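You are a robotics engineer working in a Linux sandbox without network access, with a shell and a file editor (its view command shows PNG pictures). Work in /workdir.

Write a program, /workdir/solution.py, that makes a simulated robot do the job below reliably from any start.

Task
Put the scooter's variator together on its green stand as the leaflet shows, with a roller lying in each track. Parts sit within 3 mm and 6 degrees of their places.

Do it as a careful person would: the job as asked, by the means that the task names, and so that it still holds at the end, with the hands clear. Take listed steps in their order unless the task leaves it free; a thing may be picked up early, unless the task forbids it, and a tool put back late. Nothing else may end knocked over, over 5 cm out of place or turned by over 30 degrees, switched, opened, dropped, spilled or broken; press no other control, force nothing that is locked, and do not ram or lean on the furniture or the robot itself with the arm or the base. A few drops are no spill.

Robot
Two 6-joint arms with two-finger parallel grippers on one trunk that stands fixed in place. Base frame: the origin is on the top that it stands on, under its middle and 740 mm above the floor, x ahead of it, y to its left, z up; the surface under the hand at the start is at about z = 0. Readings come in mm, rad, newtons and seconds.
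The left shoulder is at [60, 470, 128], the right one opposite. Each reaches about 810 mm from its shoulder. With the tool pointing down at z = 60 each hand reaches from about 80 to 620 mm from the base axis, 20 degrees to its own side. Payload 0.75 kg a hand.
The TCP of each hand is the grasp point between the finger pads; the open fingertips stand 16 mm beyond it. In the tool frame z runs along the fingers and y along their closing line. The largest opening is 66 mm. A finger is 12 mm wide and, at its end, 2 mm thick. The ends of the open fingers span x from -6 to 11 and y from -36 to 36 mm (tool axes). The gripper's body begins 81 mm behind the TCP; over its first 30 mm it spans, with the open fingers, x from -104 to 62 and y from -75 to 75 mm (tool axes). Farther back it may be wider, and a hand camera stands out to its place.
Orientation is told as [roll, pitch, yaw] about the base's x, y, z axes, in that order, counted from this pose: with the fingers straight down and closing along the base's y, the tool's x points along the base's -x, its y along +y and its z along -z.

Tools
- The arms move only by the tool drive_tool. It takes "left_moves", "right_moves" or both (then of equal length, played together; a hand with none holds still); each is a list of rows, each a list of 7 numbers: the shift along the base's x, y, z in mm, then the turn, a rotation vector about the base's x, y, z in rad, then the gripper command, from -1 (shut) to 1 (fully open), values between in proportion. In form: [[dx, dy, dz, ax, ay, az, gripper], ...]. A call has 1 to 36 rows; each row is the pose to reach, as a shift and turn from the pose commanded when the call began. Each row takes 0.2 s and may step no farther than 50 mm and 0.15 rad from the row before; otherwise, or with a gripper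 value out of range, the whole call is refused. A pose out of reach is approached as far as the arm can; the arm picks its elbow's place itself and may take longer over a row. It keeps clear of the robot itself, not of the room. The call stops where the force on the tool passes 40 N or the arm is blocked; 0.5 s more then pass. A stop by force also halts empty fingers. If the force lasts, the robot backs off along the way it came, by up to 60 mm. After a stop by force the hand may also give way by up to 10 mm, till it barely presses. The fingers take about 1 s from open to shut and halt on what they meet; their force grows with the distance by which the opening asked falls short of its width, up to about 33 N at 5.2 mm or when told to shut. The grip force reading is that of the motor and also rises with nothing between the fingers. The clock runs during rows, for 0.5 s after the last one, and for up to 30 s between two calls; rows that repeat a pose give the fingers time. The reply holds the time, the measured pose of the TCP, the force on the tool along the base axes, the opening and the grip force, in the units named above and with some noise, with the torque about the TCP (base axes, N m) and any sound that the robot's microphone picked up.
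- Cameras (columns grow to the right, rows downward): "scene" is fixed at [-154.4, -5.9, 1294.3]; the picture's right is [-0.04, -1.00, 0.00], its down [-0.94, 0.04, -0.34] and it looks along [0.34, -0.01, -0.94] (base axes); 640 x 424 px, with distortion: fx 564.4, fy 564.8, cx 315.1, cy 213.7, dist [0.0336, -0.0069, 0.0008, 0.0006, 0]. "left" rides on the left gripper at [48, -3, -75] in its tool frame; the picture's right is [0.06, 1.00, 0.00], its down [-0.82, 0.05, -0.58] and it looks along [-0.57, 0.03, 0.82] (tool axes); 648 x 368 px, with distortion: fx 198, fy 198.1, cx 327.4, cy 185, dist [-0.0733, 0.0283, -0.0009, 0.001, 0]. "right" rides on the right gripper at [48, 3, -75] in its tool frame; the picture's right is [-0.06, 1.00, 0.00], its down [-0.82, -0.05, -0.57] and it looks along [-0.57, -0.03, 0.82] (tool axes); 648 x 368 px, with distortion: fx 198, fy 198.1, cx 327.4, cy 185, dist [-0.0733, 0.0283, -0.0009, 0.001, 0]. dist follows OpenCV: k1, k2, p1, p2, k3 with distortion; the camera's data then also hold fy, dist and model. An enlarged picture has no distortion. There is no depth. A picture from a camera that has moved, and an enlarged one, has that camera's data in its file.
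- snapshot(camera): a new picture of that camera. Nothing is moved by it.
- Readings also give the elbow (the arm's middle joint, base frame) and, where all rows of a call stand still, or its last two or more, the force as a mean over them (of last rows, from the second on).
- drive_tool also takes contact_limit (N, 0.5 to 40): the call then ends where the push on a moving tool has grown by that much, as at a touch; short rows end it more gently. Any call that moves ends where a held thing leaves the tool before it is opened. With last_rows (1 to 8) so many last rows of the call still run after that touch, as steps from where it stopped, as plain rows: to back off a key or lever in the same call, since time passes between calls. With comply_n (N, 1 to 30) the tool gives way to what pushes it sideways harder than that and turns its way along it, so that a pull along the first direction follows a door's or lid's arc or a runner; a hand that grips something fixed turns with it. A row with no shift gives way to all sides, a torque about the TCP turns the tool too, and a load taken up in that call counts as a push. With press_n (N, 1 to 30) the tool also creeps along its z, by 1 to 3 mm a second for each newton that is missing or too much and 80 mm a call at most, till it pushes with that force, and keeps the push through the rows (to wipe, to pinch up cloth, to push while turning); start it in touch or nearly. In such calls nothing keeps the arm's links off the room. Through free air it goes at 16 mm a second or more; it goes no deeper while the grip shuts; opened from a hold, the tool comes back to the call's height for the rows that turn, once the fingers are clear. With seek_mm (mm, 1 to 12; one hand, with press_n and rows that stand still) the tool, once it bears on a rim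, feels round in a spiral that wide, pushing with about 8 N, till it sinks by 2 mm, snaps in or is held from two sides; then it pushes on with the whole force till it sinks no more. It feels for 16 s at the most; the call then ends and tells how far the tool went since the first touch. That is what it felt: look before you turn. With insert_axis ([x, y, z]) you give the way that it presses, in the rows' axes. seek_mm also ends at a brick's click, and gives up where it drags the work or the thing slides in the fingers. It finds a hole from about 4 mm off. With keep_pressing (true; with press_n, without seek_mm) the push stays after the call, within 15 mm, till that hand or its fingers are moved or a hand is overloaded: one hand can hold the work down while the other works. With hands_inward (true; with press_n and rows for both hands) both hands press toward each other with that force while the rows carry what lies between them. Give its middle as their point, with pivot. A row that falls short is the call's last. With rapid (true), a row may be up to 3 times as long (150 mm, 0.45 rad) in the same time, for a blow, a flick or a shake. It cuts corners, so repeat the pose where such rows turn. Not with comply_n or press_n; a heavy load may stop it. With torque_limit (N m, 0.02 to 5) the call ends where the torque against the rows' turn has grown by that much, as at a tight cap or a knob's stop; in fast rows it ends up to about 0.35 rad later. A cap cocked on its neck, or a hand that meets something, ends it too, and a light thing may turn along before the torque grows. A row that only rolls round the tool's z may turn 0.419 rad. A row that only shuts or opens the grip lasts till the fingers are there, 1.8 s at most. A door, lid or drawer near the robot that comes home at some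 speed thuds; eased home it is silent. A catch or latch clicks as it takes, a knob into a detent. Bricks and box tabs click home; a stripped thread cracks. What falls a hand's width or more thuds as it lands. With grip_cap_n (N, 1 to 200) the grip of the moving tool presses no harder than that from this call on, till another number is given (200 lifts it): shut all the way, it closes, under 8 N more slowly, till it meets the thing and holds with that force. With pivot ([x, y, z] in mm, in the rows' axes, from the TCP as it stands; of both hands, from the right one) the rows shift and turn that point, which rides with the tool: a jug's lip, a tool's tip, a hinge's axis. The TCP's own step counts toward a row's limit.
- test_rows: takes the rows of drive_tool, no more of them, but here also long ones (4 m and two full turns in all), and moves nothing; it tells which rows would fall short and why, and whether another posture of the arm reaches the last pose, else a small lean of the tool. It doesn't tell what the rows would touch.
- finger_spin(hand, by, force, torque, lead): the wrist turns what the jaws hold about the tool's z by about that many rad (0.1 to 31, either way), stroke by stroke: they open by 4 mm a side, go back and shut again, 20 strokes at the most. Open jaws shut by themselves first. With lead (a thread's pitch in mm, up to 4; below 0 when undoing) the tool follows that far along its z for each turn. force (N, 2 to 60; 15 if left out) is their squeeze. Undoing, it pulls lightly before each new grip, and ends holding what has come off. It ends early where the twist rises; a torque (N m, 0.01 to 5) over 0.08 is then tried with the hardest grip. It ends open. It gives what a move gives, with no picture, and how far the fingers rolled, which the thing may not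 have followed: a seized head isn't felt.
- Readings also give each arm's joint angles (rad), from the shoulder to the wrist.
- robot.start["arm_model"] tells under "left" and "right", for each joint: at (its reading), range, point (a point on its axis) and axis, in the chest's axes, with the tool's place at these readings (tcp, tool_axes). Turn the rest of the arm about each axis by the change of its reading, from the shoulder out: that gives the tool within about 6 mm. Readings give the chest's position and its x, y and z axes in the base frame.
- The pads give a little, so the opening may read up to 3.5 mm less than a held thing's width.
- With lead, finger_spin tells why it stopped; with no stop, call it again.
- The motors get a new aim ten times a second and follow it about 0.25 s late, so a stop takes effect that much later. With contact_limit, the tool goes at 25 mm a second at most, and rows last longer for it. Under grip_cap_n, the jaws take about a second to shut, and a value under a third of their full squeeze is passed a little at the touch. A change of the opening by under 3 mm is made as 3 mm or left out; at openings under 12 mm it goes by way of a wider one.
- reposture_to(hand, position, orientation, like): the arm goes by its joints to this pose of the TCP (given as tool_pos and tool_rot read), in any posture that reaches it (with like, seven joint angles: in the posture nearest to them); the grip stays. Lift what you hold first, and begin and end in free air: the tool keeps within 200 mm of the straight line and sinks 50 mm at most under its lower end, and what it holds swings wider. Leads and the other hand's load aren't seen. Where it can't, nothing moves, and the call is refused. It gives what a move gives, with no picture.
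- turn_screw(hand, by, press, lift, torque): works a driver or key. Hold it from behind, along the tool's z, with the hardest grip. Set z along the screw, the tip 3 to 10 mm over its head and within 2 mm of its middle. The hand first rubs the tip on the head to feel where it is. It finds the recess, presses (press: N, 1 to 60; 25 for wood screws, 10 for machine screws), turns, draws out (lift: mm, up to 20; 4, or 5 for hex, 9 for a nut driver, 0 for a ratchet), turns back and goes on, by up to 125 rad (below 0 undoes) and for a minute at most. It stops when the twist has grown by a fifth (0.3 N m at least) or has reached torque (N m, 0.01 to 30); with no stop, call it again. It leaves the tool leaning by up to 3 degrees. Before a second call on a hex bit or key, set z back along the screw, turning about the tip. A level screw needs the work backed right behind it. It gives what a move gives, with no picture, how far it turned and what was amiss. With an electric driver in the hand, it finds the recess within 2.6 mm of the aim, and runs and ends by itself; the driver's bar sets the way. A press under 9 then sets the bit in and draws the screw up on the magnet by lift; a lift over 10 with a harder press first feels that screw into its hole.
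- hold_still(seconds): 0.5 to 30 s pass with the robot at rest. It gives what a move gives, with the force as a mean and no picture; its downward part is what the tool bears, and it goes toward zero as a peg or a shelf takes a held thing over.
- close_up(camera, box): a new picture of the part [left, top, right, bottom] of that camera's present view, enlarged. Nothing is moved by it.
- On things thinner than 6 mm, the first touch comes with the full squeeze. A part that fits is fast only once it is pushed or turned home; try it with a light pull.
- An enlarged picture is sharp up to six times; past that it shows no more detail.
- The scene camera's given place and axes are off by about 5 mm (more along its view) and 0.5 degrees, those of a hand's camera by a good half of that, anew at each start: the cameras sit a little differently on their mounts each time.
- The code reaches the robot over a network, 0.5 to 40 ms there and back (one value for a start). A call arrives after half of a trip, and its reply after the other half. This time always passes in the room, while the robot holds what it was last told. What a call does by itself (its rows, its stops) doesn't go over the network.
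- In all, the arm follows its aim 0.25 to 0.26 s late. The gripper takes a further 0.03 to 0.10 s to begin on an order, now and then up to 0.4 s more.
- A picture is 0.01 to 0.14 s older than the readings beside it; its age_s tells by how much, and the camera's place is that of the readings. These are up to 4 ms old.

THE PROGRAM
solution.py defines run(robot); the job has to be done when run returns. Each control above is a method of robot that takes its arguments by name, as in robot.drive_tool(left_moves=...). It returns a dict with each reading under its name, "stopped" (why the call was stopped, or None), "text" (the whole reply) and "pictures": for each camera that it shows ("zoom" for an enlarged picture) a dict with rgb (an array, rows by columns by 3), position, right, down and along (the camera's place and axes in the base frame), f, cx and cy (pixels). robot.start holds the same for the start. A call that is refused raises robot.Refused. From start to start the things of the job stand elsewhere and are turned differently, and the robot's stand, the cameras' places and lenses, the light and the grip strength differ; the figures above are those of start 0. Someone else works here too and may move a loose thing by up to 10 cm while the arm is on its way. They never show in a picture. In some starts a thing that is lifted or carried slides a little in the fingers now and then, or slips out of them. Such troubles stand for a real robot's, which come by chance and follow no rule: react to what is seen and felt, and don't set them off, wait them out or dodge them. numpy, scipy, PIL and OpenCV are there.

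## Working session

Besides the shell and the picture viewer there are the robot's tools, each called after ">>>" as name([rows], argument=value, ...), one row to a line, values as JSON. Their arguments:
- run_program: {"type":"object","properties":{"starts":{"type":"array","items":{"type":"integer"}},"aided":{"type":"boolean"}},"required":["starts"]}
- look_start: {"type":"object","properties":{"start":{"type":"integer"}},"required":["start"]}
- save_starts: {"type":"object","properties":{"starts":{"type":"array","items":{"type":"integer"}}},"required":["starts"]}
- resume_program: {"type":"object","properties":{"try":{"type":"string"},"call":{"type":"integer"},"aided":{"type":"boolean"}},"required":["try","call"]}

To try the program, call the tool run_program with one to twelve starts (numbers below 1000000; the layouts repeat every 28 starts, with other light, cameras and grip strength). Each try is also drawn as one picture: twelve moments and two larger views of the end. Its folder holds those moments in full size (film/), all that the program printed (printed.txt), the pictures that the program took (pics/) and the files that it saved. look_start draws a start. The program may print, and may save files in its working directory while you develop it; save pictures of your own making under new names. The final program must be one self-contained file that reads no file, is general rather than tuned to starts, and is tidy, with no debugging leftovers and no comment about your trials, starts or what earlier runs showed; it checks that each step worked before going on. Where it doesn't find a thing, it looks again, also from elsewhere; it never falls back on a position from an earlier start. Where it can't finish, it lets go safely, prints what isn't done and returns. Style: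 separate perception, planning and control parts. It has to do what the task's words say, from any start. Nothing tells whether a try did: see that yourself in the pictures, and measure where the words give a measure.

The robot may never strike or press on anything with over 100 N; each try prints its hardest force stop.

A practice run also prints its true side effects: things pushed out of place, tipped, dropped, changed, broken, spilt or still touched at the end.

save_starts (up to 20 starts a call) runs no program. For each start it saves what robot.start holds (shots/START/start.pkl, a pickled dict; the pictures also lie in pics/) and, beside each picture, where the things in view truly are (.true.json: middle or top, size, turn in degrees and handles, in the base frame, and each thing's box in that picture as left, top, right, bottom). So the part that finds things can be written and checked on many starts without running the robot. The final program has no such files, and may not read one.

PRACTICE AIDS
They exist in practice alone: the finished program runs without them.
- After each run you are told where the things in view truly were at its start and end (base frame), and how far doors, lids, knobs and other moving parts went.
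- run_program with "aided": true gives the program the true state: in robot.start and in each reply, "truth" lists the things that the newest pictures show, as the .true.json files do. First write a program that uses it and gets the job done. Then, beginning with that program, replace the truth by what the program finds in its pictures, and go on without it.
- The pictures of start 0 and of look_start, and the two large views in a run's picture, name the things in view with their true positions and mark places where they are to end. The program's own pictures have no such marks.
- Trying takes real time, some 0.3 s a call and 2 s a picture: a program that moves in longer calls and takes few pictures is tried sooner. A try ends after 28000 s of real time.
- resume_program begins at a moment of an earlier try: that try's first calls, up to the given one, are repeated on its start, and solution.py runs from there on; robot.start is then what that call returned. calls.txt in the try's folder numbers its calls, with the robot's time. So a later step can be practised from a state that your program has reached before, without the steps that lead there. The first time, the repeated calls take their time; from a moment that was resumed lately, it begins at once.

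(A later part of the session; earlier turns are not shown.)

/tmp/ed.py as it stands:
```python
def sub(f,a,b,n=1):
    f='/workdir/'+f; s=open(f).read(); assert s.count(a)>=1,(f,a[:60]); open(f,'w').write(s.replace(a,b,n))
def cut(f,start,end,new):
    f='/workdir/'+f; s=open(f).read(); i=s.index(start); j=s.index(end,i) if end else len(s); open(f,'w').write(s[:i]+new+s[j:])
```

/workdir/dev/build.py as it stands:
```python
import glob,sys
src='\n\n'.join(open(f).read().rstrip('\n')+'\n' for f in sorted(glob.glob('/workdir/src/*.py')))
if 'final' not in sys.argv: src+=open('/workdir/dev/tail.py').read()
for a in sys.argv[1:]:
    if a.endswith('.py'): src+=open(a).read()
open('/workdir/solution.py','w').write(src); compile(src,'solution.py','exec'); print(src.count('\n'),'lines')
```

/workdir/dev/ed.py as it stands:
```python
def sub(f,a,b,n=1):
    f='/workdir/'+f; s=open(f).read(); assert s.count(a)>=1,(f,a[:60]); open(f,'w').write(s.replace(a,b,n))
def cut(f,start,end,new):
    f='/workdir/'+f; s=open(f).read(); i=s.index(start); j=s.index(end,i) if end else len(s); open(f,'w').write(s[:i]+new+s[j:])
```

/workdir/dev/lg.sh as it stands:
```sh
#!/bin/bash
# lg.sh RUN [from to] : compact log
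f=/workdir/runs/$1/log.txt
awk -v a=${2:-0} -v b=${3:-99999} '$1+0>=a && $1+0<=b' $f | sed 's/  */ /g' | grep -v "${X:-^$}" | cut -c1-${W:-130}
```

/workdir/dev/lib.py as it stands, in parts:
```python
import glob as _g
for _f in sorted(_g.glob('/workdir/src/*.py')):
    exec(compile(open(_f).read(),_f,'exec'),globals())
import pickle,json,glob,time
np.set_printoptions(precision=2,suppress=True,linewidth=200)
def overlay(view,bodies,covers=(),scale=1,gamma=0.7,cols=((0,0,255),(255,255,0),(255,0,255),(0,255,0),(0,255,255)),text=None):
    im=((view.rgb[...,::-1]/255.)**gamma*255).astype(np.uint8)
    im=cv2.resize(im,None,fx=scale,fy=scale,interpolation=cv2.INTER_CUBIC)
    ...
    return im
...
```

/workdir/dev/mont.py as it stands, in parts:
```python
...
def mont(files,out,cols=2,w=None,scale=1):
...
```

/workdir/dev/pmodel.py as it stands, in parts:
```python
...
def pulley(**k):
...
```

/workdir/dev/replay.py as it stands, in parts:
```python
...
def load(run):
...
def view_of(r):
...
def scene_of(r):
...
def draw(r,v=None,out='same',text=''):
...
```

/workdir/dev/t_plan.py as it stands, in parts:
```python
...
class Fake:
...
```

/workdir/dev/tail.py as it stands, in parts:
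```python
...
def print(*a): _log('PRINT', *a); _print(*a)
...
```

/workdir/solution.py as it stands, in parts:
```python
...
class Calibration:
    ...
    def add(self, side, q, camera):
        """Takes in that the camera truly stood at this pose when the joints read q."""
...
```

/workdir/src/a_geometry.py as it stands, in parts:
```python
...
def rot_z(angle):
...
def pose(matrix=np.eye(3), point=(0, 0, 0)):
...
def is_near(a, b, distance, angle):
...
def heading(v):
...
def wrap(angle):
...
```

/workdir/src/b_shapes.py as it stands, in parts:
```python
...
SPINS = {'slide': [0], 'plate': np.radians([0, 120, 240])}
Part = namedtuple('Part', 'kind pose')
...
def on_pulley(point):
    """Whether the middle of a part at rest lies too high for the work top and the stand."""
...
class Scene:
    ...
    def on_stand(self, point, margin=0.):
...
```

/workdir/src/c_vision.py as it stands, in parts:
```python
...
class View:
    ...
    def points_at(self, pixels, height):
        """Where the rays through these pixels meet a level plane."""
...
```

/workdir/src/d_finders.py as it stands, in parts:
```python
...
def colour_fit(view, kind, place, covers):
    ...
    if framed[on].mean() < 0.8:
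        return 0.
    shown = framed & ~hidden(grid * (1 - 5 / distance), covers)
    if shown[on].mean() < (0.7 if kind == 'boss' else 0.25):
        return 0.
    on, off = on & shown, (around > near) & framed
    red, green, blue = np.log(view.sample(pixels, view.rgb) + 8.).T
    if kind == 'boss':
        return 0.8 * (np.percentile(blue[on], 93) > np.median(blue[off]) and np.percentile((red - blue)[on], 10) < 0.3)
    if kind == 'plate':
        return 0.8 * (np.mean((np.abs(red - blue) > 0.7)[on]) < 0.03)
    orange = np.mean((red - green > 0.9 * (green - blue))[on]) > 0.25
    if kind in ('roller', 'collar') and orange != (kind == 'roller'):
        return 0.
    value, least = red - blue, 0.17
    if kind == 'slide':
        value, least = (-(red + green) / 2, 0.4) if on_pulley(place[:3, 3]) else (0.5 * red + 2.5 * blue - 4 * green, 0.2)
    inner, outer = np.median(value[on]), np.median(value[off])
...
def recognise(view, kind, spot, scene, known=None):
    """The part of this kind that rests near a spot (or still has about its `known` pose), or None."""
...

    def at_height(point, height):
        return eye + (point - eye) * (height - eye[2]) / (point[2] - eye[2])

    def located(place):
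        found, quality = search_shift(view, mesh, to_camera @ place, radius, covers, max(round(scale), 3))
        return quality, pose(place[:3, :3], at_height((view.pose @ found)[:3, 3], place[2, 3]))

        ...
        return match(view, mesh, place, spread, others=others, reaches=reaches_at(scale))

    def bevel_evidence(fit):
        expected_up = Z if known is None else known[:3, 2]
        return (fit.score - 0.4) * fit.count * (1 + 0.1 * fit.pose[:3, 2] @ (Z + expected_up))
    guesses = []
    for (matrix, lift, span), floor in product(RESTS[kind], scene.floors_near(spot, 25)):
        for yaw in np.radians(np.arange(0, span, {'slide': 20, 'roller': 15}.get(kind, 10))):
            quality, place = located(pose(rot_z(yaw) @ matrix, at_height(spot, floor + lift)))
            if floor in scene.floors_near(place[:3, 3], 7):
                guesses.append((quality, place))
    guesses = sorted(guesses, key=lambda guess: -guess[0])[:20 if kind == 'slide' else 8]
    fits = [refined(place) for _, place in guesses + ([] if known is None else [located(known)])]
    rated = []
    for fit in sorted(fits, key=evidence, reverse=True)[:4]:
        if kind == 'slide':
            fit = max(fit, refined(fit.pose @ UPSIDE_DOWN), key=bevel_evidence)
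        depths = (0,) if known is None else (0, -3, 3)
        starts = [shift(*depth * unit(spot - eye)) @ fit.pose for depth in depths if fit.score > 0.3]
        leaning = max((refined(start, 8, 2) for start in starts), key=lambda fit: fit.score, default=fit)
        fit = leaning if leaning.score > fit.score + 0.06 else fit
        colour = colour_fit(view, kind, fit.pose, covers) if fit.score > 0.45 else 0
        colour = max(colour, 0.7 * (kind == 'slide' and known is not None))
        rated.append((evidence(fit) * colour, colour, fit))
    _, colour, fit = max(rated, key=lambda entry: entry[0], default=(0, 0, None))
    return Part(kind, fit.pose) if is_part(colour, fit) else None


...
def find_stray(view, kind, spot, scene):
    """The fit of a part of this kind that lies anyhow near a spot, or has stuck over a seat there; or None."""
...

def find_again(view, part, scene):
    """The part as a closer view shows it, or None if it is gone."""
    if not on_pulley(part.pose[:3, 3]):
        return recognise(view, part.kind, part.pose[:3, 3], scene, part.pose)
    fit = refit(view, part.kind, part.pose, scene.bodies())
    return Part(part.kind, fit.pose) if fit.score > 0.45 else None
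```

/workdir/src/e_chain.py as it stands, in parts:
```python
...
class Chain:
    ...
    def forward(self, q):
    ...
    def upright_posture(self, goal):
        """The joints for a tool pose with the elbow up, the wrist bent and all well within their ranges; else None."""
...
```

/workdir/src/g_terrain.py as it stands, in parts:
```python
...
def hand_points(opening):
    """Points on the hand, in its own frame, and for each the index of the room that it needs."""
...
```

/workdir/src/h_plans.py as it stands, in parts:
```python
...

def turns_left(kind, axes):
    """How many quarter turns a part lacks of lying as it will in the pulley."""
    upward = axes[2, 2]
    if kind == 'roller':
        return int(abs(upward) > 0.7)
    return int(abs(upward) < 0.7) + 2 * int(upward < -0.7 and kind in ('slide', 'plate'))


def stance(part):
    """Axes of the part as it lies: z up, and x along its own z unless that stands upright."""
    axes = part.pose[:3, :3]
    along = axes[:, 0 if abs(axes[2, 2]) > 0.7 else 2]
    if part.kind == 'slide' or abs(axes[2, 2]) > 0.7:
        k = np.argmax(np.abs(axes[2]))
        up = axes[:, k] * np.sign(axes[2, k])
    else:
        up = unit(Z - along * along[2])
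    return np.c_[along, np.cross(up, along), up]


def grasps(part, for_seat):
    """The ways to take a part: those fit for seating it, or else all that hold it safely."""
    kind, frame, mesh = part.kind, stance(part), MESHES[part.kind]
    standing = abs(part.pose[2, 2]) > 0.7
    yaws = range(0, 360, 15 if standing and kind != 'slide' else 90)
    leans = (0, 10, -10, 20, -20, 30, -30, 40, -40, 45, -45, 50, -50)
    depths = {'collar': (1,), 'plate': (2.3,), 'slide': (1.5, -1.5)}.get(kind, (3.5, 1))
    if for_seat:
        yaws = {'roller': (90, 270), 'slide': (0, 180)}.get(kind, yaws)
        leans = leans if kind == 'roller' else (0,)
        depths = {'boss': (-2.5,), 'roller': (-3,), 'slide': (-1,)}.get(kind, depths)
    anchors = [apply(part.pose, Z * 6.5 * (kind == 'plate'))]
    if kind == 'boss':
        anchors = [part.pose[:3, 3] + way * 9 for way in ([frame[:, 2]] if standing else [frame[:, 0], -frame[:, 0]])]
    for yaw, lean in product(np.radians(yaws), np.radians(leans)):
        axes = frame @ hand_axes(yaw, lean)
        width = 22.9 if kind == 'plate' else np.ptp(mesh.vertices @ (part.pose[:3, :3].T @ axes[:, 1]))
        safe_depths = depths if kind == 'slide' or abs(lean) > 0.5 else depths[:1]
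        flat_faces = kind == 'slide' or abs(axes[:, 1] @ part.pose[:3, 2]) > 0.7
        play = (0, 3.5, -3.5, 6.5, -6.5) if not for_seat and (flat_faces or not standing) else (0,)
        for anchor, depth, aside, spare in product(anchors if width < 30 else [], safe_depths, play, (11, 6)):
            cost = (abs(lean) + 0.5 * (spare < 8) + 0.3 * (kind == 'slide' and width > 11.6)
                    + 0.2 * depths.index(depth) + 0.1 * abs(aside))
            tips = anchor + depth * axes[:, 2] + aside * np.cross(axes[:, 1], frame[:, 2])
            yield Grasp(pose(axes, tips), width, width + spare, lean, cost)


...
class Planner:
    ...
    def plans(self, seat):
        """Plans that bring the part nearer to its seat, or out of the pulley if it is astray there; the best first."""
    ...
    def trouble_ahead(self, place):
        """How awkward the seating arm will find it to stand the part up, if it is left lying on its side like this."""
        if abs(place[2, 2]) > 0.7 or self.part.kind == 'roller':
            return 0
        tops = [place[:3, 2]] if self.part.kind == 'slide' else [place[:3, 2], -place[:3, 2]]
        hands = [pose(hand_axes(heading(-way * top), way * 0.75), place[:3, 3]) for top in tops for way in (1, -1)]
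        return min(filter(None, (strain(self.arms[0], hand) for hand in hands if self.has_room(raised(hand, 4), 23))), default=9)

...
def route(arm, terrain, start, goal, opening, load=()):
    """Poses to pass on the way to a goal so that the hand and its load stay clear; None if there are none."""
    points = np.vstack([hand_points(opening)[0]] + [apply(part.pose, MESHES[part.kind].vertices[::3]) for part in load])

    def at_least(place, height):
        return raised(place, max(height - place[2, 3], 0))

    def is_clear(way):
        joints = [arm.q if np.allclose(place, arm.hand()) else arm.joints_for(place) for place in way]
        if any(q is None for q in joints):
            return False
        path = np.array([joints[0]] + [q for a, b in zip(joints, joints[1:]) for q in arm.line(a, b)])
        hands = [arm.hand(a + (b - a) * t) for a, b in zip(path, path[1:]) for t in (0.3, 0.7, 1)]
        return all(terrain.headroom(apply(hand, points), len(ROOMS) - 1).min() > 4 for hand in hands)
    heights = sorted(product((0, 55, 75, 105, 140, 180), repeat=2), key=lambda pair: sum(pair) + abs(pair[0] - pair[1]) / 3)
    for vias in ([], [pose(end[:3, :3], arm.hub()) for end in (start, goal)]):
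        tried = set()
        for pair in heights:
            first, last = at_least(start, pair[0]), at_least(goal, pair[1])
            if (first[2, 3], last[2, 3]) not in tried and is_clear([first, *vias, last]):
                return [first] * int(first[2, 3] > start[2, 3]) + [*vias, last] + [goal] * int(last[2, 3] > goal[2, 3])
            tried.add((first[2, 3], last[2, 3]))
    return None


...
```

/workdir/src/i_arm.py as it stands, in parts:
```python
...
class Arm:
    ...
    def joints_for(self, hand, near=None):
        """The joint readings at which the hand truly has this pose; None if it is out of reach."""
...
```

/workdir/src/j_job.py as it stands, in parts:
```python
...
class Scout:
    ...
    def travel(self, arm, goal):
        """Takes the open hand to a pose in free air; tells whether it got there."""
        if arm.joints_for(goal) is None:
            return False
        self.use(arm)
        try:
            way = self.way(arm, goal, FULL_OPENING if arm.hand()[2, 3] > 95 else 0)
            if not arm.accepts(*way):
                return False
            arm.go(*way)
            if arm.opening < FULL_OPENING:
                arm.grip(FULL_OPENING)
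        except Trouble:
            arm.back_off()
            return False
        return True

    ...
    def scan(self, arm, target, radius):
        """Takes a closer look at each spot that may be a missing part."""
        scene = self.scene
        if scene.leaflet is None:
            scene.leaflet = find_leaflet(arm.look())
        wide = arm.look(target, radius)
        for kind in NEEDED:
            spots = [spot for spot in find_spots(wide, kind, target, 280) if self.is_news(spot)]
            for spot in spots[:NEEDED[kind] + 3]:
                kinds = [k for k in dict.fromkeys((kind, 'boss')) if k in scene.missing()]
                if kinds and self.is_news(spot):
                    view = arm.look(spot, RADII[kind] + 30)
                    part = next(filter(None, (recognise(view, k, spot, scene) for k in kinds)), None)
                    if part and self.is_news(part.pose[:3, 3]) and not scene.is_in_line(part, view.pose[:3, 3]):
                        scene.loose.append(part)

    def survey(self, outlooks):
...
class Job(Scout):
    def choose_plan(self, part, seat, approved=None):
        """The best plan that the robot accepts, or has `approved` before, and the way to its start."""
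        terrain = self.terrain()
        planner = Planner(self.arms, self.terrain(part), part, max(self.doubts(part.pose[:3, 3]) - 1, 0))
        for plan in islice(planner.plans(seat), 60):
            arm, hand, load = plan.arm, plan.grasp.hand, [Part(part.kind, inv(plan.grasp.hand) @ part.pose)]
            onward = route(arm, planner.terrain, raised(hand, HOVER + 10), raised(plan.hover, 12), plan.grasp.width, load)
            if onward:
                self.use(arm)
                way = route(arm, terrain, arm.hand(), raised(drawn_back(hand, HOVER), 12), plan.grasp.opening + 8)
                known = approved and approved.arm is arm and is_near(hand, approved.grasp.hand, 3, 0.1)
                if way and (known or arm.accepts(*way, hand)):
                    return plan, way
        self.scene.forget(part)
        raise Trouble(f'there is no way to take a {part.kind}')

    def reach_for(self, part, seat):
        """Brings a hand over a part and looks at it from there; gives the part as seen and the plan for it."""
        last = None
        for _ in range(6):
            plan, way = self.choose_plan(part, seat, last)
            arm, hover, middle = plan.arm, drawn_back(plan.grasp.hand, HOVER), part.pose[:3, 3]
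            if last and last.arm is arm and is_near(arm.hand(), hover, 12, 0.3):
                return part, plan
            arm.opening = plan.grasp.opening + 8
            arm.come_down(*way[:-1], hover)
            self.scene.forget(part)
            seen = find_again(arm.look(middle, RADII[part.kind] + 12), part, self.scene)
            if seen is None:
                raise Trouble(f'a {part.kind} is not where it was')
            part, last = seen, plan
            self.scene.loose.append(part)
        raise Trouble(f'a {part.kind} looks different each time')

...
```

```bash
cd /workdir/dev && cat > t_ik.py <<'E'
from lib import *
from t_plan import Fake
job=Job(Fake(0))
for arm in job.arms:
    c=arm.chain
    if arm.side=='right': print(c.at,'\n',c.limits.T,'\n',c.points,'\n',c.axes)
    rng=np.random.default_rng(0); n=bad=0; t=time.time(); B=[]
    for _ in range(6000):
        q=rng.uniform(c.limits[:,0]+.13,c.limits[:,1]-.13); q[4]=rng.uniform(.4,c.limits[4,1]-.13); q[2]=rng.uniform(.5,2.4)
        T=c.forward(q)
        if T[2,2]>-0.55 or not 0<T[2,3]<300 or T[0,3]<0: continue
        w=T@c.wrist; off=w[:3]-c.points[1]; u,f=np.linalg.norm(np.diff(c.points[[1,2,4]],axis=0),axis=1)
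        if not 0.3<np.linalg.norm(off)/(u+f)<.975: continue
        if abs(wrap(heading(off)-q[0]))>.5: continue
        n+=1; r=c.upright_posture(T)
        if r is None: bad+=1; B.append(q)
    print(arm.side,n,bad,time.time()-t); print(np.array(B)[:8])
E
OMP_NUM_THREADS=1 python t_ik.py
```

```text
[1.05 0.28 1.   0.   1.88 1.05] 
 [[-3.05 -1.82  0.03 -3.05 -1.83 -3.05]
 [ 3.05  1.22  3.11  3.05  2.2   3.05]] 
 [[  59.9 -469.8   80. ]
 [  59.9 -469.8  128. ]
 [ 129.7 -347.2  399.4]
 [ 224.5 -180.4  456. ]
 [ 272.   -97.1  484.2]
 [ 270.8  -98.9  379.5]] 
 [[ 0.    0.    1.  ]
 [-0.87  0.49  0.  ]
 [-0.87  0.49  0.  ]
 [ 0.47  0.83  0.28]
 [-0.87  0.49  0.  ]
 [-0.01 -0.02 -1.  ]]
right 305 0 0.6253452301025391
[]
left 43 1 0.45136404037475586
[[-1.35 -1.44  2.35  0.31  1.88 -2.4 ]]
```

```bash
cd /workdir && for k in rec hov; do echo $k; cat runs/02[0-6]_*/log.txt | grep " $k boss" | grep -v "fit 0.[0-4]" | awk '{for(i=1;i<=NF;i++) if($i=="fit") print substr($(i+1),1,4), ($0~/None/)?"N":"Y"}' | sort | uniq -c | awk '{printf "%s%s:%s ",$2,$3,$1}'; echo; done;  cat runs/02[0-6]_*/log.txt | grep " rec boss" | grep "fit 0.[56]" | grep -v None | sed 's/  */ /g' | cut -c1-110 | sort -k5,5 | head -30
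```

```text
rec
0.50N:10 0.51N:11 0.52N:8 0.53N:10 0.54N:7 0.55N:5 0.55Y:1 0.56N:5 0.56Y:1 0.57N:13 0.57Y:1 0.58N:2 0.58Y:2 0.59N:5 0.59Y:3 0.60N:7 0.60Y:3 0.61N:4 0.61Y:2 0.62N:1 0.62Y:4 0.63N:5 0.63Y:2 0.64N:8 0.65N:9 0.65Y:2 0.66N:1 0.66Y:1 0.67N:2 0.67Y:4 0.68N:3 0.68Y:1 0.69N:2 0.69Y:1 0.70N:2 0.70Y:3 0.71N:2 0.71Y:4 0.72N:1 0.72Y:2 0.73N:3 0.73Y:1 0.74N:9 0.74Y:4 0.75N:1 0.75Y:4 0.76N:2 0.76Y:2 0.77N:2 0.77Y:4 0.78N:3 0.78Y:4 0.79N:3 0.80N:2 0.80Y:2 0.82Y:1 0.83Y:2 0.85N:1 0.88Y:1 0.92N:1 0.92Y:2 0.93Y:1 0.96N:1 0.97N:1 0.98N:1 0.99N:2 
hov
0.54N:1 0.59Y:1 0.60Y:1 0.65Y:1 0.67Y:1 0.71Y:1 0.73Y:1 0.75Y:1 0.76Y:3 0.77Y:2 0.78Y:2 0.79Y:3 0.80Y:1 0.81Y:4 0.82Y:8 0.83Y:6 0.84N:1 0.84Y:8 0.85Y:6 0.86N:1 0.86Y:5 0.87Y:7 0.88Y:6 0.89Y:1 0.90Y:1 0.91Y:1 0.92Y:1 0.93Y:1 
 98 110 rec boss (-103,289,20) -> (-100.8,299.2,23.2) z(-0.9,0.3,-0.2) yaw -68 fit 0.59 189 col 0.80
466 406 rec boss (-103,311,20) -> (-102.0,304.8,20.4) z(1.0,0.0,0.1) yaw -1 fit 0.62 188 col 0.80
 16 14 rec boss (-103,41,20) -> (-101.2,43.3,27.9) z(-0.0,0.0,1.0) yaw 7 fit 0.68 282 col 0.80
 33 19 rec boss (-108,-179,20) -> (-104.2,-176.9,28.1) z(-0.0,0.0,1.0) yaw 2 fit 0.60 269 col 0.80
 32 20 rec boss (-108,-183,20) -> (-104.7,-177.3,28.4) z(0.0,0.0,1.0) yaw 12 fit 0.56 269 col 0.80
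 16 13 rec boss (-113,84,20) -> (-109.3,86.8,28.3) z(0.0,0.0,1.0) yaw 1 fit 0.63 268 col 0.80
 37 20 rec boss (-114,-81,20) -> (-113.2,-77.2,28.0) z(-0.0,0.0,1.0) yaw 3 fit 0.59 320 col 0.80
 16 13 rec boss (-114,84,20) -> (-109.4,86.6,28.1) z(0.0,0.0,1.0) yaw 4 fit 0.61 270 col 0.80
 16 13 rec boss (-114,84,20) -> (-109.8,86.7,28.1) z(0.0,0.0,1.0) yaw 4 fit 0.62 269 col 0.80
 16 13 rec boss (-115,82,20) -> (-117.5,92.0,27.8) z(-0.0,0.0,1.0) yaw 4 fit 0.67 290 col 0.80
490 428 rec boss (-116,302,14) -> (-112.7,290.1,22.7) z(0.0,1.0,-0.0) yaw -160 fit 0.58 412 col 0.80
694 598 rec boss (-118,306,14) -> (-101.3,303.0,19.9) z(1.0,0.0,0.1) yaw -8 fit 0.57 344 col 0.80
996 856 rec boss (-118,306,14) -> (-101.4,304.7,19.5) z(1.0,0.0,0.1) yaw 32 fit 0.55 364 col 0.80
 38 24 rec boss (-140,-231,20) -> (-158.7,-221.1,10.0) z(1.0,0.0,-0.0) yaw -166 fit 0.60 234 col 0.80
 18 13 rec boss (-140,75,20) -> (-153.4,89.2,10.5) z(1.0,0.0,-0.0) yaw 160 fit 0.67 210 col 0.80
 18 14 rec boss (-149,87,20) -> (-155.4,97.9,18.7) z(-0.0,0.0,1.0) yaw -7 fit 0.59 294 col 0.80
184 213 rec boss (-158,29,20) -> (-155.9,38.2,18.5) z(-0.0,0.0,1.0) yaw -18 fit 0.61 287 col 0.80
 38 22 rec boss (-173,55,20) -> (-177.2,68.3,18.7) z(-0.0,0.0,1.0) yaw -2 fit 0.60 293 col 0.80
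 36 22 rec boss (-173,59,20) -> (-176.5,68.5,18.8) z(-0.0,0.0,1.0) yaw -11 fit 0.65 294 col 0.80
 36 22 rec boss (-173,59,20) -> (-176.5,68.6,18.9) z(-0.0,0.0,1.0) yaw 7 fit 0.65 296 col 0.80
 16 14 rec boss (-177,128,20) -> (-187.1,137.4,18.8) z(-0.0,0.0,1.0) yaw 8 fit 0.63 257 col 0.80
 16 13 rec boss (-179,131,20) -> (-188.1,137.8,18.5) z(-0.0,0.0,1.0) yaw 14 fit 0.62 258 col 0.80
132 140 rec boss (-194,63,20) -> (-195.7,64.7,18.8) z(-0.0,0.0,1.0) yaw 5 fit 0.66 271 col 0.80
 72 61 rec boss (-23,-117,20) -> (-22.7,-117.0,27.7) z(0.0,0.0,1.0) yaw -2 fit 0.67 312 col 0.80
 71 62 rec boss (-49,4,20) -> (-58.4,20.7,37.9) z(0.0,0.0,1.0) yaw 1 fit 0.58 315 col 0.80
 63 60 rec boss (-77,57,20) -> (-81.3,65.2,27.8) z(0.0,0.0,1.0) yaw 1 fit 0.62 305 col 0.80
 18 14 rec boss (-87,136,20) -> (-90.3,144.4,28.2) z(-0.1,0.0,1.0) yaw -3 fit 0.67 331 col 0.80
 32 18 rec boss (-99,-189,20) -> (-93.9,-185.8,28.4) z(-0.0,-0.0,1.0) yaw -2 fit 0.69 251 col 0.80
```

```bash
cd /workdir && cat dev/t_stray.py; cat dev/t_last.py; sed -n 1,210p src/c_vision.py | grep -n "^def \|^class " 
```

```text
from replay import *
import lib
ims=[]
_ip=lib.is_part
def ip(c,f): lib.LAST=(f.score,f.count,c); return _ip(c,f)
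lib.is_part=ip
for a in sys.argv[1:]:
    run,ns=a.split(':'); R=load(run)
    for r in R:
        if r['op']!='stray' or not (ns=='all' or str(r['view']['n']) in ns.split(',')): continue
        v=view_of(r); s=scene_of(r); s.seated=r['seated']; s.loose=s.loose[:len(s.loose)-len(s.seated)]; t=time.time()
        if r['known'] is None: p=find_stray(v,r['kind'],r['spot'],s); q='%.2f %d col %.2f'%lib.LAST
        else: f=refit(v,r['kind'],r['known'],s.bodies()); p=Part(r['kind'],f.pose); q='again %.2f %d from %s'%(f.score,f.count,r['known'][:3,3].round(1))
        print(run,r['view']['n'],r['kind'],p and (p.pose[:3,3].round(1).tolist(),p.pose[:3,2].round(1).tolist()),q,'%.0fs'%(time.time()-t),flush=True)
        ims.append(draw(r,v,p and p.pose))
mont(ims[:12],'/tmp/a.png',3,scale=0.8)
from replay import *
ims=[]
for a in sys.argv[1:]:
    run,ns=a.split(':'); P=pics(run)
    for n in ns.split(','):
        k=min(P,key=lambda c:abs(c-int(n))); im=cv2.imread(P[k]); cv2.putText(im,f'{run} {k}',(5,15),0,0.55,(255,255,0),1); ims.append(im)
mont(ims,'/tmp/a.png',3,scale=0.8)
5:class View:
69:def hidden(points, bodies, slack=0.35):
93:def edge_samples(view, mesh, place, covers=(), count=400, outline_only=False):
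114:def image_normals(view, place, points, tangents):
120:def nearest_edges(view, pixels, normals, reach, full=8.):
135:def edge_cells(view, place, samples, step):
142:def discount(view, covers, step):
151:def search_shift(view, mesh, place, radius, covers=(), step=3, centre=(0, 0, 0), samples=None):
172:def evidence(fit):
176:def fit_shape(view, mesh, place, spread, covers=(), reaches=(8, 6, 5, 4, 3, 3), expected=None,
206:def spread_of(turn_degrees, shift_mm, axes=np.eye(3)):
```

```bash
cd /workdir && ls runs/026_start3 | head -20; for s in 2 3 10; do grep -i "ramp plate" runs/026_start$s/*.txt | cut -c1-260 | tail -2; done; for s in 2:404:450 3:493:530 10:711:750; do IFS=: read a b c <<< $s; X="stray\|pulley\|seat" dev/lg.sh 026_start$a $b $c | head -14; done
```

```text
calls.txt
film
film.png
log.txt
pics
printed.txt
rec.pkl
sends.pkl
solution.py
404 584 INJECT drop plate (-6,-75,96)
406 586 PRINT Setback: the held thing left the tool (injected)
411 592 grip 66.0 -> 66.0
413 592 rec plate (-2,-57,20) -> None fit 0.33 646 col 0.00
414 592 rec plate (46,51,20) -> None fit 0.95 33 col 0.00
418 596 rec plate (-14,-57,20) -> None fit 0.30 733 col 0.00
419 596 rec plate (-42,47,20) -> None fit 0.00 0 col 0.00
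420 596 rec plate (26,47,20) -> None fit 0.00 0 col 0.00
493 686 INJECT drop plate (-6,-70,95)
495 688 PRINT Setback: the held thing left the tool (injected)
500 694 grip 66.0 -> 66.0
502 694 rec plate (-1,-53,20) -> None fit 0.29 497 col 0.00
503 694 rec plate (51,47,20) -> None fit 0.00 0 col 0.00
504 694 rec plate (-21,43,20) -> None fit 0.40 156 col 0.00
508 698 rec plate (-5,-53,20) -> None fit 0.38 609 col 0.00
509 698 rec plate (-37,51,20) -> None fit 0.00 0 col 0.00
510 698 rec plate (31,55,20) -> None fit 0.00 0 col 0.00
711 1153 INJECT drop plate (-9,-73,102)
713 1156 PRINT Setback: the held thing left the tool (injected)
718 1161 grip 66.0 -> 66.0
720 1161 rec plate (-2,-60,20) -> None fit 0.32 691 col 0.00
721 1161 rec plate (50,48,20) -> None fit 0.00 0 col 0.00
725 1165 rec plate (-14,-56,20) -> None fit 0.27 747 col 0.00
726 1165 rec plate (-42,48,20) -> None fit 0.00 3 col 0.00
727 1165 rec plate (26,48,20) -> None fit 0.00 0 col 0.00
```

```bash
cd /workdir/dev && cat replay.py; OMP_NUM_THREADS=1 python t_last.py 026_start2:413,418 026_start3:502,508 026_start10:720,725
```

```text
from lib import *
import sys,os
def load(run):
    R=pickle.load(open(f'/workdir/runs/{run}/rec.pkl','rb'))
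    for r in R: r['run']=run
    return R
import functools
@functools.lru_cache(None)
def pics(run):
    calls=[int(l.split()[0]) for l in open(f'/workdir/runs/{run}/calls.txt') if l.split()[-1] in('close_up','snapshot')]
    fs=sorted((f for f in glob.glob(f'/workdir/runs/{run}/pics/*.png') if not os.path.basename(f).startswith('000')),key=lambda f:int(os.path.basename(f).split('_')[0]))
    assert len(fs)==len(calls),(len(fs),len(calls))
    return dict(zip(calls,fs))
def view_of(r):
    d=r['view']; f=pics(r['run'])[d['n']]
    P=d['pose']; v=View(dict(rgb=cv2.imread(f)[...,::-1].copy(),f=d['f'][0],fy=d['f'][1],cx=d['centre'][0],cy=d['centre'][1],dist=d['dist'],position=P[:3,3],right=P[:3,0],down=P[:3,1],along=P[:3,2]))
    v.covers=[(finger_mesh(d['width']),d['hic'])]; return v
def M(kind): return PULLEY if kind=='pulley' else MESHES[kind]
def others_of(r): return [(M(k),T) for k,T in r.get('others',[])]
def scene_of(r):
    s=Scene(); o=r.get('others',[]); s.loose=[Part(k,T) for k,T in o if k!='pulley']; s.pulley=next((T for k,T in o if k=='pulley'),np.eye(4)); return s
def draw(r,v=None,out='same',text=''):
    v=v or view_of(r); out=r['out'] if isinstance(out,str) else out
    b=[(M(r['kind']),inv(v.pose)@out)] if out is not None and 'kind' in r else []
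    im=overlay(v,b,v.covers+[(m,inv(v.pose)@T) for m,T in others_of(r)],text=f"{r['run']} {r['view']['n']} {r['op']} {r.get('kind')} {text}")
    if 'spot' in r: cv2.drawMarker(im,tuple(int(x) for x in v.pixels_of(r['spot'])),(255,0,255),cv2.MARKER_CROSS,10)
    return im
if __name__=='__main__':
    ims=[]
    for a in sys.argv[1:]:
        run,ns=a.split(':'); R=load(run)
        for n in map(int,ns.split(',')):
            rs=[r for r in R if r['view']['n']==n]; r=next((r for r in rs if r['out'] is not None),rs[0]); ims.append(draw(r))
    mont(ims,'/tmp/a.png',3,scale=0.8)
```

View /tmp/a.png

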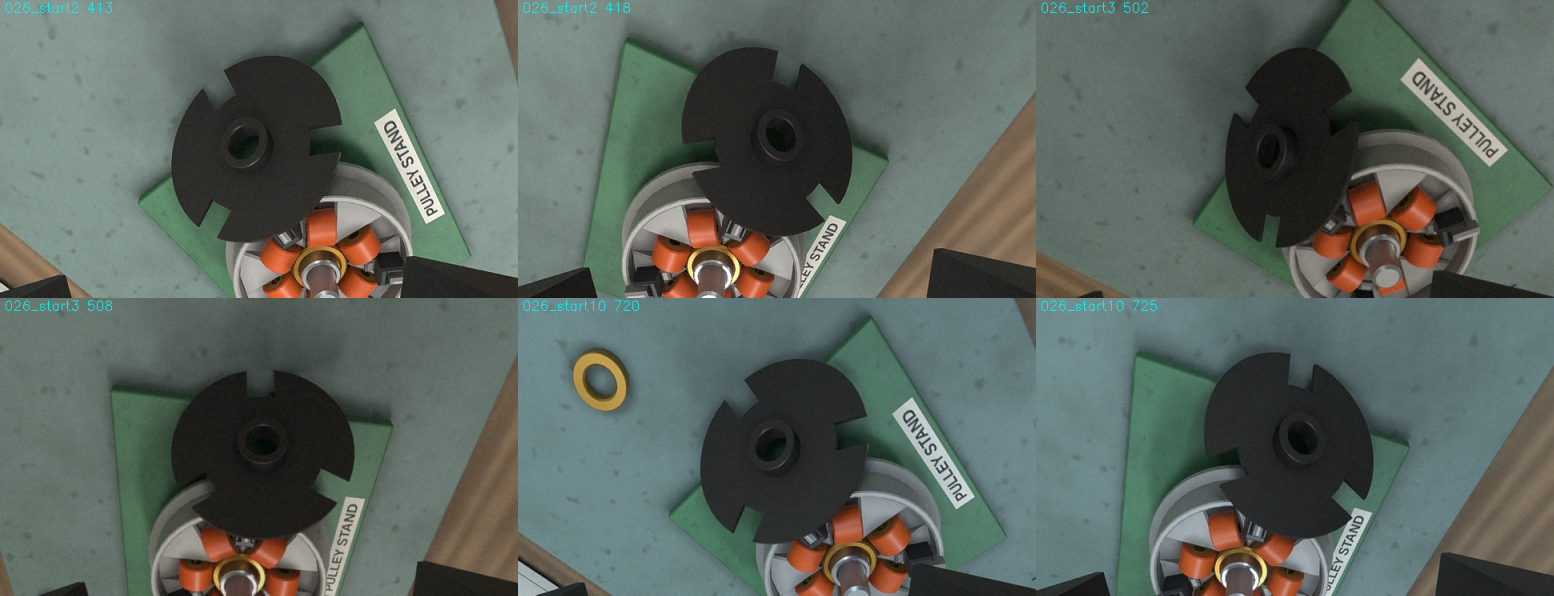

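```bash
cd /workdir/dev && cat > t_lean.py <<'E'
from replay import *
import lib
ims=[]
_ip=lib.is_part
def ip(c,f): lib.LAST=(f.score,f.count,c); return _ip(c,f)
lib.is_part=ip
for a in sys.argv[1:]:
    run,ns=a.split(':'); R=load(run)
    for r in R:
        if r['op']!='rec' or str(r['view']['n']) not in ns.split(','): continue
        v=view_of(r); s=scene_of(r); t=time.time(); eye=v.pose[:3,3]; sp=eye+(r['spot']-eye)*(44-eye[2])/(r['spot'][2]-eye[2])
        p=find_stray(v,r['kind'],sp,s); q='%.2f %d col %.2f'%lib.LAST
        print(run,r['view']['n'],sp,p and (p.pose[:3,3].round(1).tolist(),p.pose[:3,2].round(2).tolist()),q,'%.0fs'%(time.time()-t),flush=True)
        ims.append(draw(r,v,p and p.pose))
mont(ims[:12],'/tmp/a.png',3,scale=0.8)
E
OMP_NUM_THREADS=1 python t_lean.py 026_start2:413,418,414 026_start3:502,508,503 026_start10:720,725,726
```

```text
026_start2 413 [ -7.   -66.66  44.  ] ([-4.5, -68.4, 43.1], [-0.09, -0.79, 0.61]) 0.76 875 col 0.80 3s
026_start2 414 [36.47 31.16 44.  ] None 0.34 261 col 0.00 3s
026_start2 418 [ -8.54 -67.36  44.  ] ([-4.5, -69.1, 42.4], [-0.09, -0.78, 0.61]) 0.76 880 col 0.80 3s
026_start3 502 [ -8.35 -60.67  44.  ] ([-4.8, -64.1, 44.0], [0.12, -0.83, 0.54]) 0.58 809 col 0.80 3s
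026_start3 503 [38.76 29.91 44.  ] None 0.43 203 col 0.00 3s
026_start3 508 [ -2.99 -63.84  44.  ] ([-4.5, -63.4, 44.9], [0.12, -0.83, 0.54]) 0.71 894 col 0.80 4s
026_start10 720 [ -8.67 -67.91  44.  ] ([-8.5, -66.1, 43.6], [-0.16, -0.78, 0.6]) 0.76 854 col 0.80 4s
026_start10 725 [-10.4  -65.73  44.  ] ([-8.6, -66.8, 43.3], [-0.15, -0.78, 0.6]) 0.75 874 col 0.80 4s
026_start10 726 [-35.76  28.48  44.  ] None 0.65 36 col 0.00 3s
```

View /tmp/a.png

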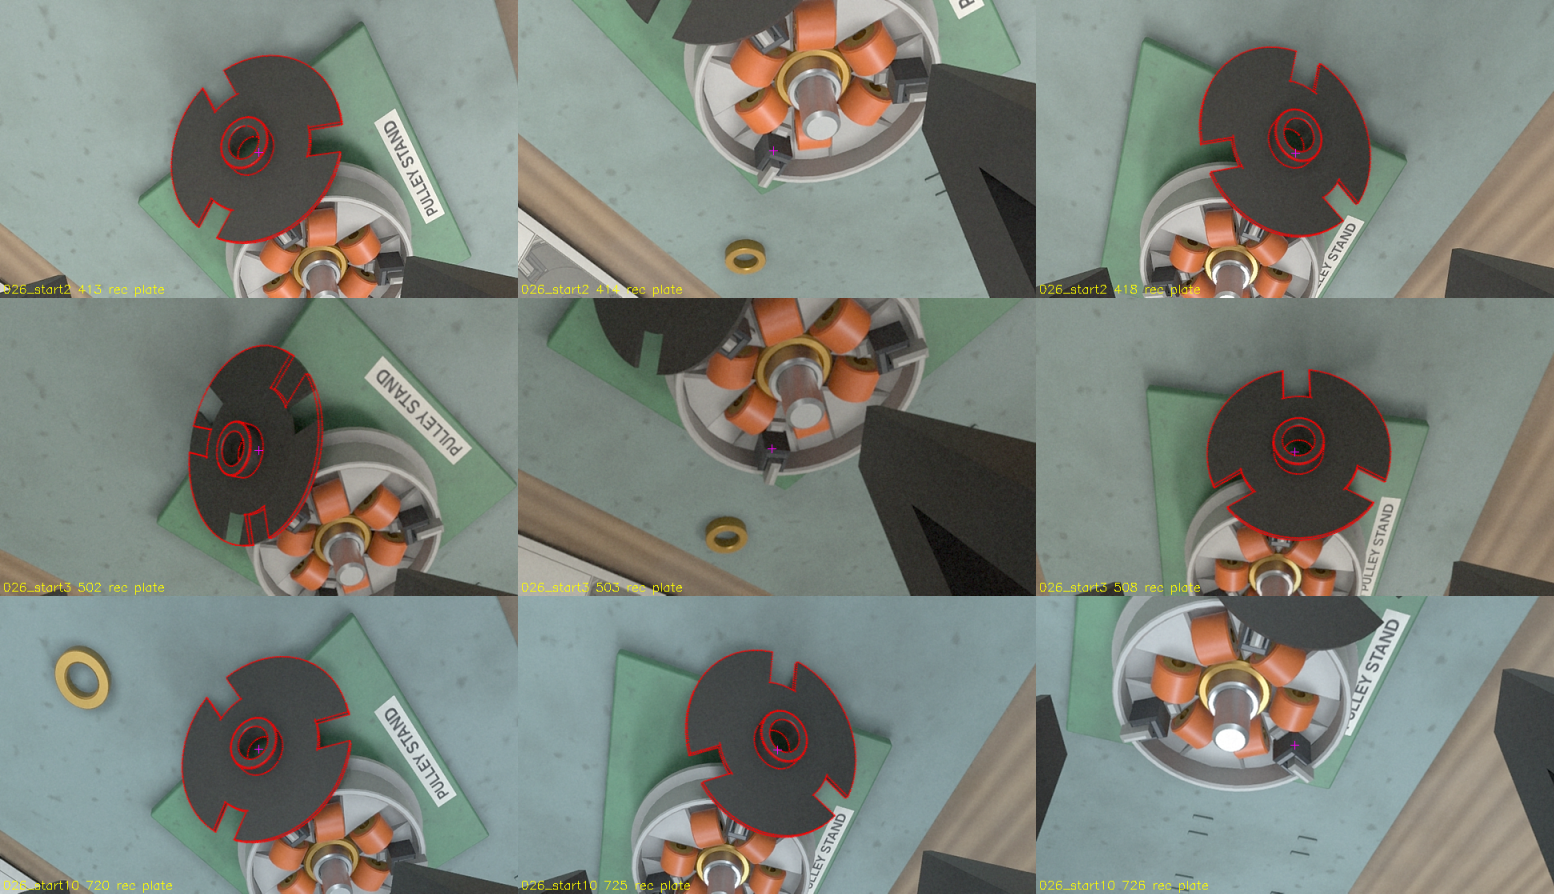

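```bash
cd /workdir/dev && cat > /tmp/e.py <<'E'
from ed import *
sub('j_job','''        for plan in islice(planner.plans(seat), 60):
''','''        plans = (plan for plan in planner.plans(seat) if approved is None or plan.arm is approved.arm)
        for plan in islice(plans, 60):
''')
sub('j_job','''                known = approved and approved.arm is arm and is_near(hand, approved.grasp.hand, 3, 0.1)
''','''                known = approved and is_near(hand, approved.grasp.hand, 3, 0.1)
''')
sub('j_job','''"""The best plan that the robot accepts, or has `approved` before, and the way to its start."""''',
 '''"""The best plan that the robot accepts, for the arm of one `approved` before, and the way to its start."""''')
sub('j_job','''if last and last.arm is arm and is_near''','''if last and is_near''')
sub('j_job','''                    part = next(filter(None, (recognise(view, k, spot, scene) for k in kinds)), None)
''','''                    part = next(filter(None, (recognise(view, k, spot, scene) for k in kinds)), None)
                    if part is None and kind == 'plate' and scene.on_stand(spot):
                        part = find_leaning_plate(view, spot, scene)
''')
sub('h_plans','''    points = np.vstack([hand_points(opening)[0]]''','''    if arm.joints_for(goal) is None:
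        return None
    points = np.vstack([hand_points(opening)[0]]''')
sub('h_plans','''def turns_left(kind, axes):
    """How many quarter turns a part lacks of lying as it will in the pulley."""
    upward = axes[2, 2]
    if kind == 'roller':
        return int(abs(upward) > 0.7)
    return int(abs(upward) < 0.7) + 2 * int(upward < -0.7 and kind in ('slide', 'plate'))
''','''def stands(kind, axes):
    """Whether a part lies on one of its ends, not on its side."""
    return kind == 'plate' or abs(axes[2, 2]) > 0.7


def turns_left(kind, axes):
    """How many quarter turns a part lacks of lying as it will in the pulley."""
    if kind == 'roller':
        return int(stands(kind, axes))
    return 2 * int(axes[2, 2] < 0 and kind in SPINS) if stands(kind, axes) else 1
''')
sub('h_plans','''    axes = part.pose[:3, :3]
    along = axes[:, 0 if abs(axes[2, 2]) > 0.7 else 2]
    if part.kind == 'slide' or abs(axes[2, 2]) > 0.7:
        k = np.argmax(np.abs(axes[2]))
''','''    axes, standing = part.pose[:3, :3], stands(*part)
    along = axes[:, 0 if standing else 2]
    if part.kind == 'slide' or standing:
        k = 2 if standing else np.argmax(np.abs(axes[2, :2]))
''')
sub('h_plans','''    standing = abs(part.pose[2, 2]) > 0.7
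''','''    standing = stands(*part)
''')
sub('h_plans','''    leans = (0, 10, -10, 20, -20, 30, -30, 40, -40, 45, -45, 50, -50)
    depths = {'collar': (1,), 'plate': (2.3,), 'slide': (1.5, -1.5)}.get(kind, (3.5, 1))
''','''    leans = (0, 10, -10, 20, -20) + (30, -30, 40, -40, 45, -45, 50, -50) * (kind != 'plate')
    depths = {'collar': (1, -1.5), 'plate': (2.3,), 'slide': (1.5, -1.5)}.get(kind, (3.5, 1))
''')
sub('h_plans','''        depths = {'boss': (-2.5,), 'roller': (-3,), 'slide': (-1,)}.get(kind, depths)''','''        depths = {'boss': (-2.5,), 'roller': (-3,), 'slide': (-1,)}.get(kind, depths[:1])''')
sub('h_plans','''depths if kind == 'slide' or abs(lean) > 0.5 else''','''depths if kind in ('slide', 'collar') or abs(lean) > 0.5 else''')
sub('h_plans','''        if abs(place[2, 2]) > 0.7 or self.part.kind == 'roller':''','''        if stands(self.part.kind, place) or self.part.kind == 'roller':''')
sub('d_finders','''        return 0.8 * (np.percentile(blue[on], 93) > np.median(blue[off]) and np.percentile((red - blue)[on], 10) < 0.3)
''','''        steely = np.percentile(blue[on], 93) > np.median(blue[off]) and np.percentile((red - blue)[on], 10) < 0.3
        return steely * (0.55 if on_pulley(place[:3, 3]) else 0.8)
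''')
sub('d_finders','''        colour = max(colour, 0.7 * (kind == 'slide' and known is not None))
''','''        colour = max(colour, {'slide': 0.7, 'boss': 0.55}.get(kind, 0) * (known is not None))
''')
sub('d_finders','''    def at_height(point, height):
        return eye + (point - eye) * (height - eye[2]) / (point[2] - eye[2])

''','')
sub('d_finders','at_height((view.pose @ found)[:3, 3], place[2, 3])','view.at_height((view.pose @ found)[:3, 3], place[2, 3])')
sub('d_finders','rot_z(yaw) @ matrix, at_height(','rot_z(yaw) @ matrix, view.at_height(')
sub('d_finders','''def find_again(''','''def find_leaning_plate(view, spot, scene):
    """The plate, if it leans on the pulley in line with a spot on the stand; else None."""
    fit = find_stray(view, 'plate', view.at_height(spot, 42), scene)
    return Part('plate', fit.pose) if fit else None


def find_again(''')
E
python /tmp/e.py; sed -n 1,68p ../src/c_vision.py
```

```text
# ----------------------------------------------------------------------------------------------
# Perception: fitting a known shape to the edges in a picture
# ----------------------------------------------------------------------------------------------

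class View:
    """A picture with its lens, the camera's `pose`, and the `covers` (camera frame) that hide things."""

    def __init__(self, picture):
        self.rgb = np.asarray(picture['rgb'])
        self.f = np.array([picture['f'], picture.get('fy', picture['f'])], float)
        self.centre = np.array([picture['cx'], picture['cy']], float)
        self.dist = np.array(picture.get('dist', np.zeros(5)), float)
        axes = np.array([picture[k] for k in ('right', 'down', 'along')]).T
        self.pose = pose(orthonormal(axes), picture['position'])
        self.size = np.array(self.rgb.shape[1::-1])
        self.smooth = cv2.GaussianBlur(np.sqrt(self.rgb.astype(np.float32) + 8) * 16, (0, 0), 0.8)
        self.maps, self.covers = {}, []

    def project(self, points):
        points = np.asarray(points, float)
        x, y = np.moveaxis(points[..., :2] / np.maximum(points[..., 2:], 1e-3), -1, 0)
        k1, k2, p1, p2, _ = self.dist
        r2 = x * x + y * y
        gain = 1 + k1 * r2 + k2 * r2 * r2
        return np.stack([x * gain + 2 * p1 * x * y + p2 * (r2 + 2 * x * x),
                         y * gain + p1 * (r2 + 2 * y * y) + 2 * p2 * x * y], -1) * self.f + self.centre

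    def rays(self, pixels):
        matrix = np.array([[self.f[0], 0, self.centre[0]], [0, self.f[1], self.centre[1]], [0, 0, 1]])
        flat = cv2.undistortPoints(np.array(pixels, float).reshape(-1, 1, 2), matrix, self.dist)[:, 0]
        return unit(np.c_[flat, np.ones(len(flat))])

    def pixels_of(self, points):
        return self.project(apply(inv(self.pose), points))

    def points_at(self, pixels, height):
        """Where the rays through these pixels meet a level plane."""
        rays = self.rays(pixels) @ self.pose[:3, :3].T
        return self.pose[:3, 3] + rays * ((height - self.pose[2, 3]) / np.minimum(rays[:, 2], -1e-3))[:, None]

    def covers_with(self, bodies):
        return self.covers + [(mesh, inv(self.pose) @ place) for mesh, place in bodies]

    def inside(self, pixels, margin=3):
        return np.all((pixels >= margin) & (pixels <= self.size - 1 - margin), axis=-1)

    def sample(self, pixels, image=None):
        grid = np.asarray(pixels, np.float32)
        flat = grid.reshape(len(grid), -1, 2)
        image = self.smooth if image is None else image
        values = cv2.remap(image, flat, None, cv2.INTER_LINEAR, borderMode=cv2.BORDER_REPLICATE)
        return values.reshape(grid.shape[:-1] + image.shape[2:])

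    def direction_maps(self, step):
        """How clearly an edge of each of eight directions runs near each cell of a coarser grid."""
        if step not in self.maps:
            dx, dy = (cv2.Sobel(self.smooth, cv2.CV_32F, *d) / 8 for d in ((1, 0), (0, 1)))
            xx, yy, xy = (dx * dx).sum(2), (dy * dy).sum(2), (dx * dy).sum(2)
            strength = np.clip((np.sqrt(xx + yy) - 1.2) / 5, 0, 1)
            norm = np.hypot(xx - yy, 2 * xy) + 1e-6
            self.maps[step] = []
            for angle in np.arange(8) * np.pi / 4:
                agreement = np.maximum(((xx - yy) * np.cos(angle) + 2 * xy * np.sin(angle)) / norm, 0) ** 2
                spread = cv2.dilate((strength * agreement).astype(np.float32), np.ones((step | 1,) * 2, np.uint8))
                self.maps[step].append(cv2.GaussianBlur(spread, (0, 0), step / 2)[::step, ::step])
        return self.maps[step]

Traceback (most recent call last):
  File "/tmp/e.py", line 2, in <module>
    sub('j_job','''        for plan in islice(planner.plans(seat), 60):
    ~~~^^^^^^^^^^^^^^^^^^^^^^^^^^^^^^^^^^^^^^^^^^^^^^^^^^^^^^^^^^^^^^^^
  File "/tmp/ed.py", line 2, in sub
    f='/workdir/'+f; s=open(f).read(); assert s.count(a)>=1,(f,a[:60]); open(f,'w').write(s.replace(a,b,n))
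                       ~~~~^^^
FileNotFoundError: [Errno 2] No such file or directory: '/workdir/j_job'
```

```bash
cd /workdir/dev && cat ed.py; grep -n "points_at\|\.rays(" ../src/*.py
```

```text
def sub(f,a,b,n=1):
    f='/workdir/'+f; s=open(f).read(); assert s.count(a)>=1,(f,a[:60]); open(f,'w').write(s.replace(a,b,n))
def cut(f,start,end,new):
    f='/workdir/'+f; s=open(f).read(); i=s.index(start); j=s.index(end,i) if end else len(s); open(f,'w').write(s[:i]+new+s[j:])
../src/c_vision.py:36:    def points_at(self, pixels, height):
../src/c_vision.py:38:        rays = self.rays(pixels) @ self.pose[:3, :3].T
../src/c_vision.py:165:    aim = view.rays([view.project(middle) + np.array([x - n, y - n]) * step])[0]
```

```bash
cd /workdir/dev && sed -i -E "s/^sub\('([a-z_]+)'/sub('src\/\1.py'/" /tmp/e.py && cat >> /tmp/e.py <<'E'
cut('src/c_vision.py','    def points_at(','    def covers_with','''    def at_height(self, point, height):
        """The point at this height that is seen in line with another."""
        eye = self.pose[:3, 3]
        return eye + (point - eye) * (height - eye[2]) / (point[2] - eye[2])

''')
E
python /tmp/e.py && grep -n "eye" ../src/d_finders.py && cat > unused.py <<'E'
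import re,ast,sys
s=open('/workdir/solution.py').read(); t=ast.parse(s)
names=set()
for n in ast.walk(t):
    if isinstance(n,(ast.FunctionDef,ast.ClassDef)): names.add(n.name)
    if isinstance(n,ast.Name) and isinstance(n.ctx,ast.Store): names.add(n.id)
    if isinstance(n,ast.Attribute) and isinstance(n.ctx,ast.Store): names.add(n.attr)
    if isinstance(n,ast.alias): names.add(n.asname or n.name)
print('once:',[n for n in names if len(re.findall(r'\b'+n+r'\b',s))<2])
for f in ast.walk(t):
    if isinstance(f,ast.FunctionDef):
        st={n.id for n in ast.walk(f) if isinstance(n,ast.Name) and isinstance(n.ctx,ast.Store)}|{a.arg for a in f.args.args}
        ld={n.id for n in ast.walk(f) if isinstance(n,ast.Name) and isinstance(n.ctx,ast.Load)}
        u=st-ld-{'_','self'}
        if u: print(f.name,u)
print('long:',[(i+1,len(l)) for i,l in enumerate(s.split('\n')) if len(l)>125], s.count('\n'))
E
python build.py final && python unused.py
```

```text
144:    mesh, others, to_camera, eye = MESHES[kind], scene.bodies(), inv(view.pose), view.pose[:3, 3]
146:    scale = view.f[0] / np.linalg.norm(spot - eye)
173:        starts = [shift(*depth * unit(spot - eye)) @ fit.pose for depth in depths if fit.score > 0.3]
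238:    mesh, others, eye = MESHES[kind], scene.bodies(), view.pose[:3, 3]
239:    scale = view.f[0] / np.linalg.norm(spot - eye)
251:    return fit if is_part(colour, fit) and not scene.is_in_line(Part(kind, fit.pose), eye) else None
1971 lines
once: ['run']
long: [(1216, 129), (1925, 127)] 1971
```

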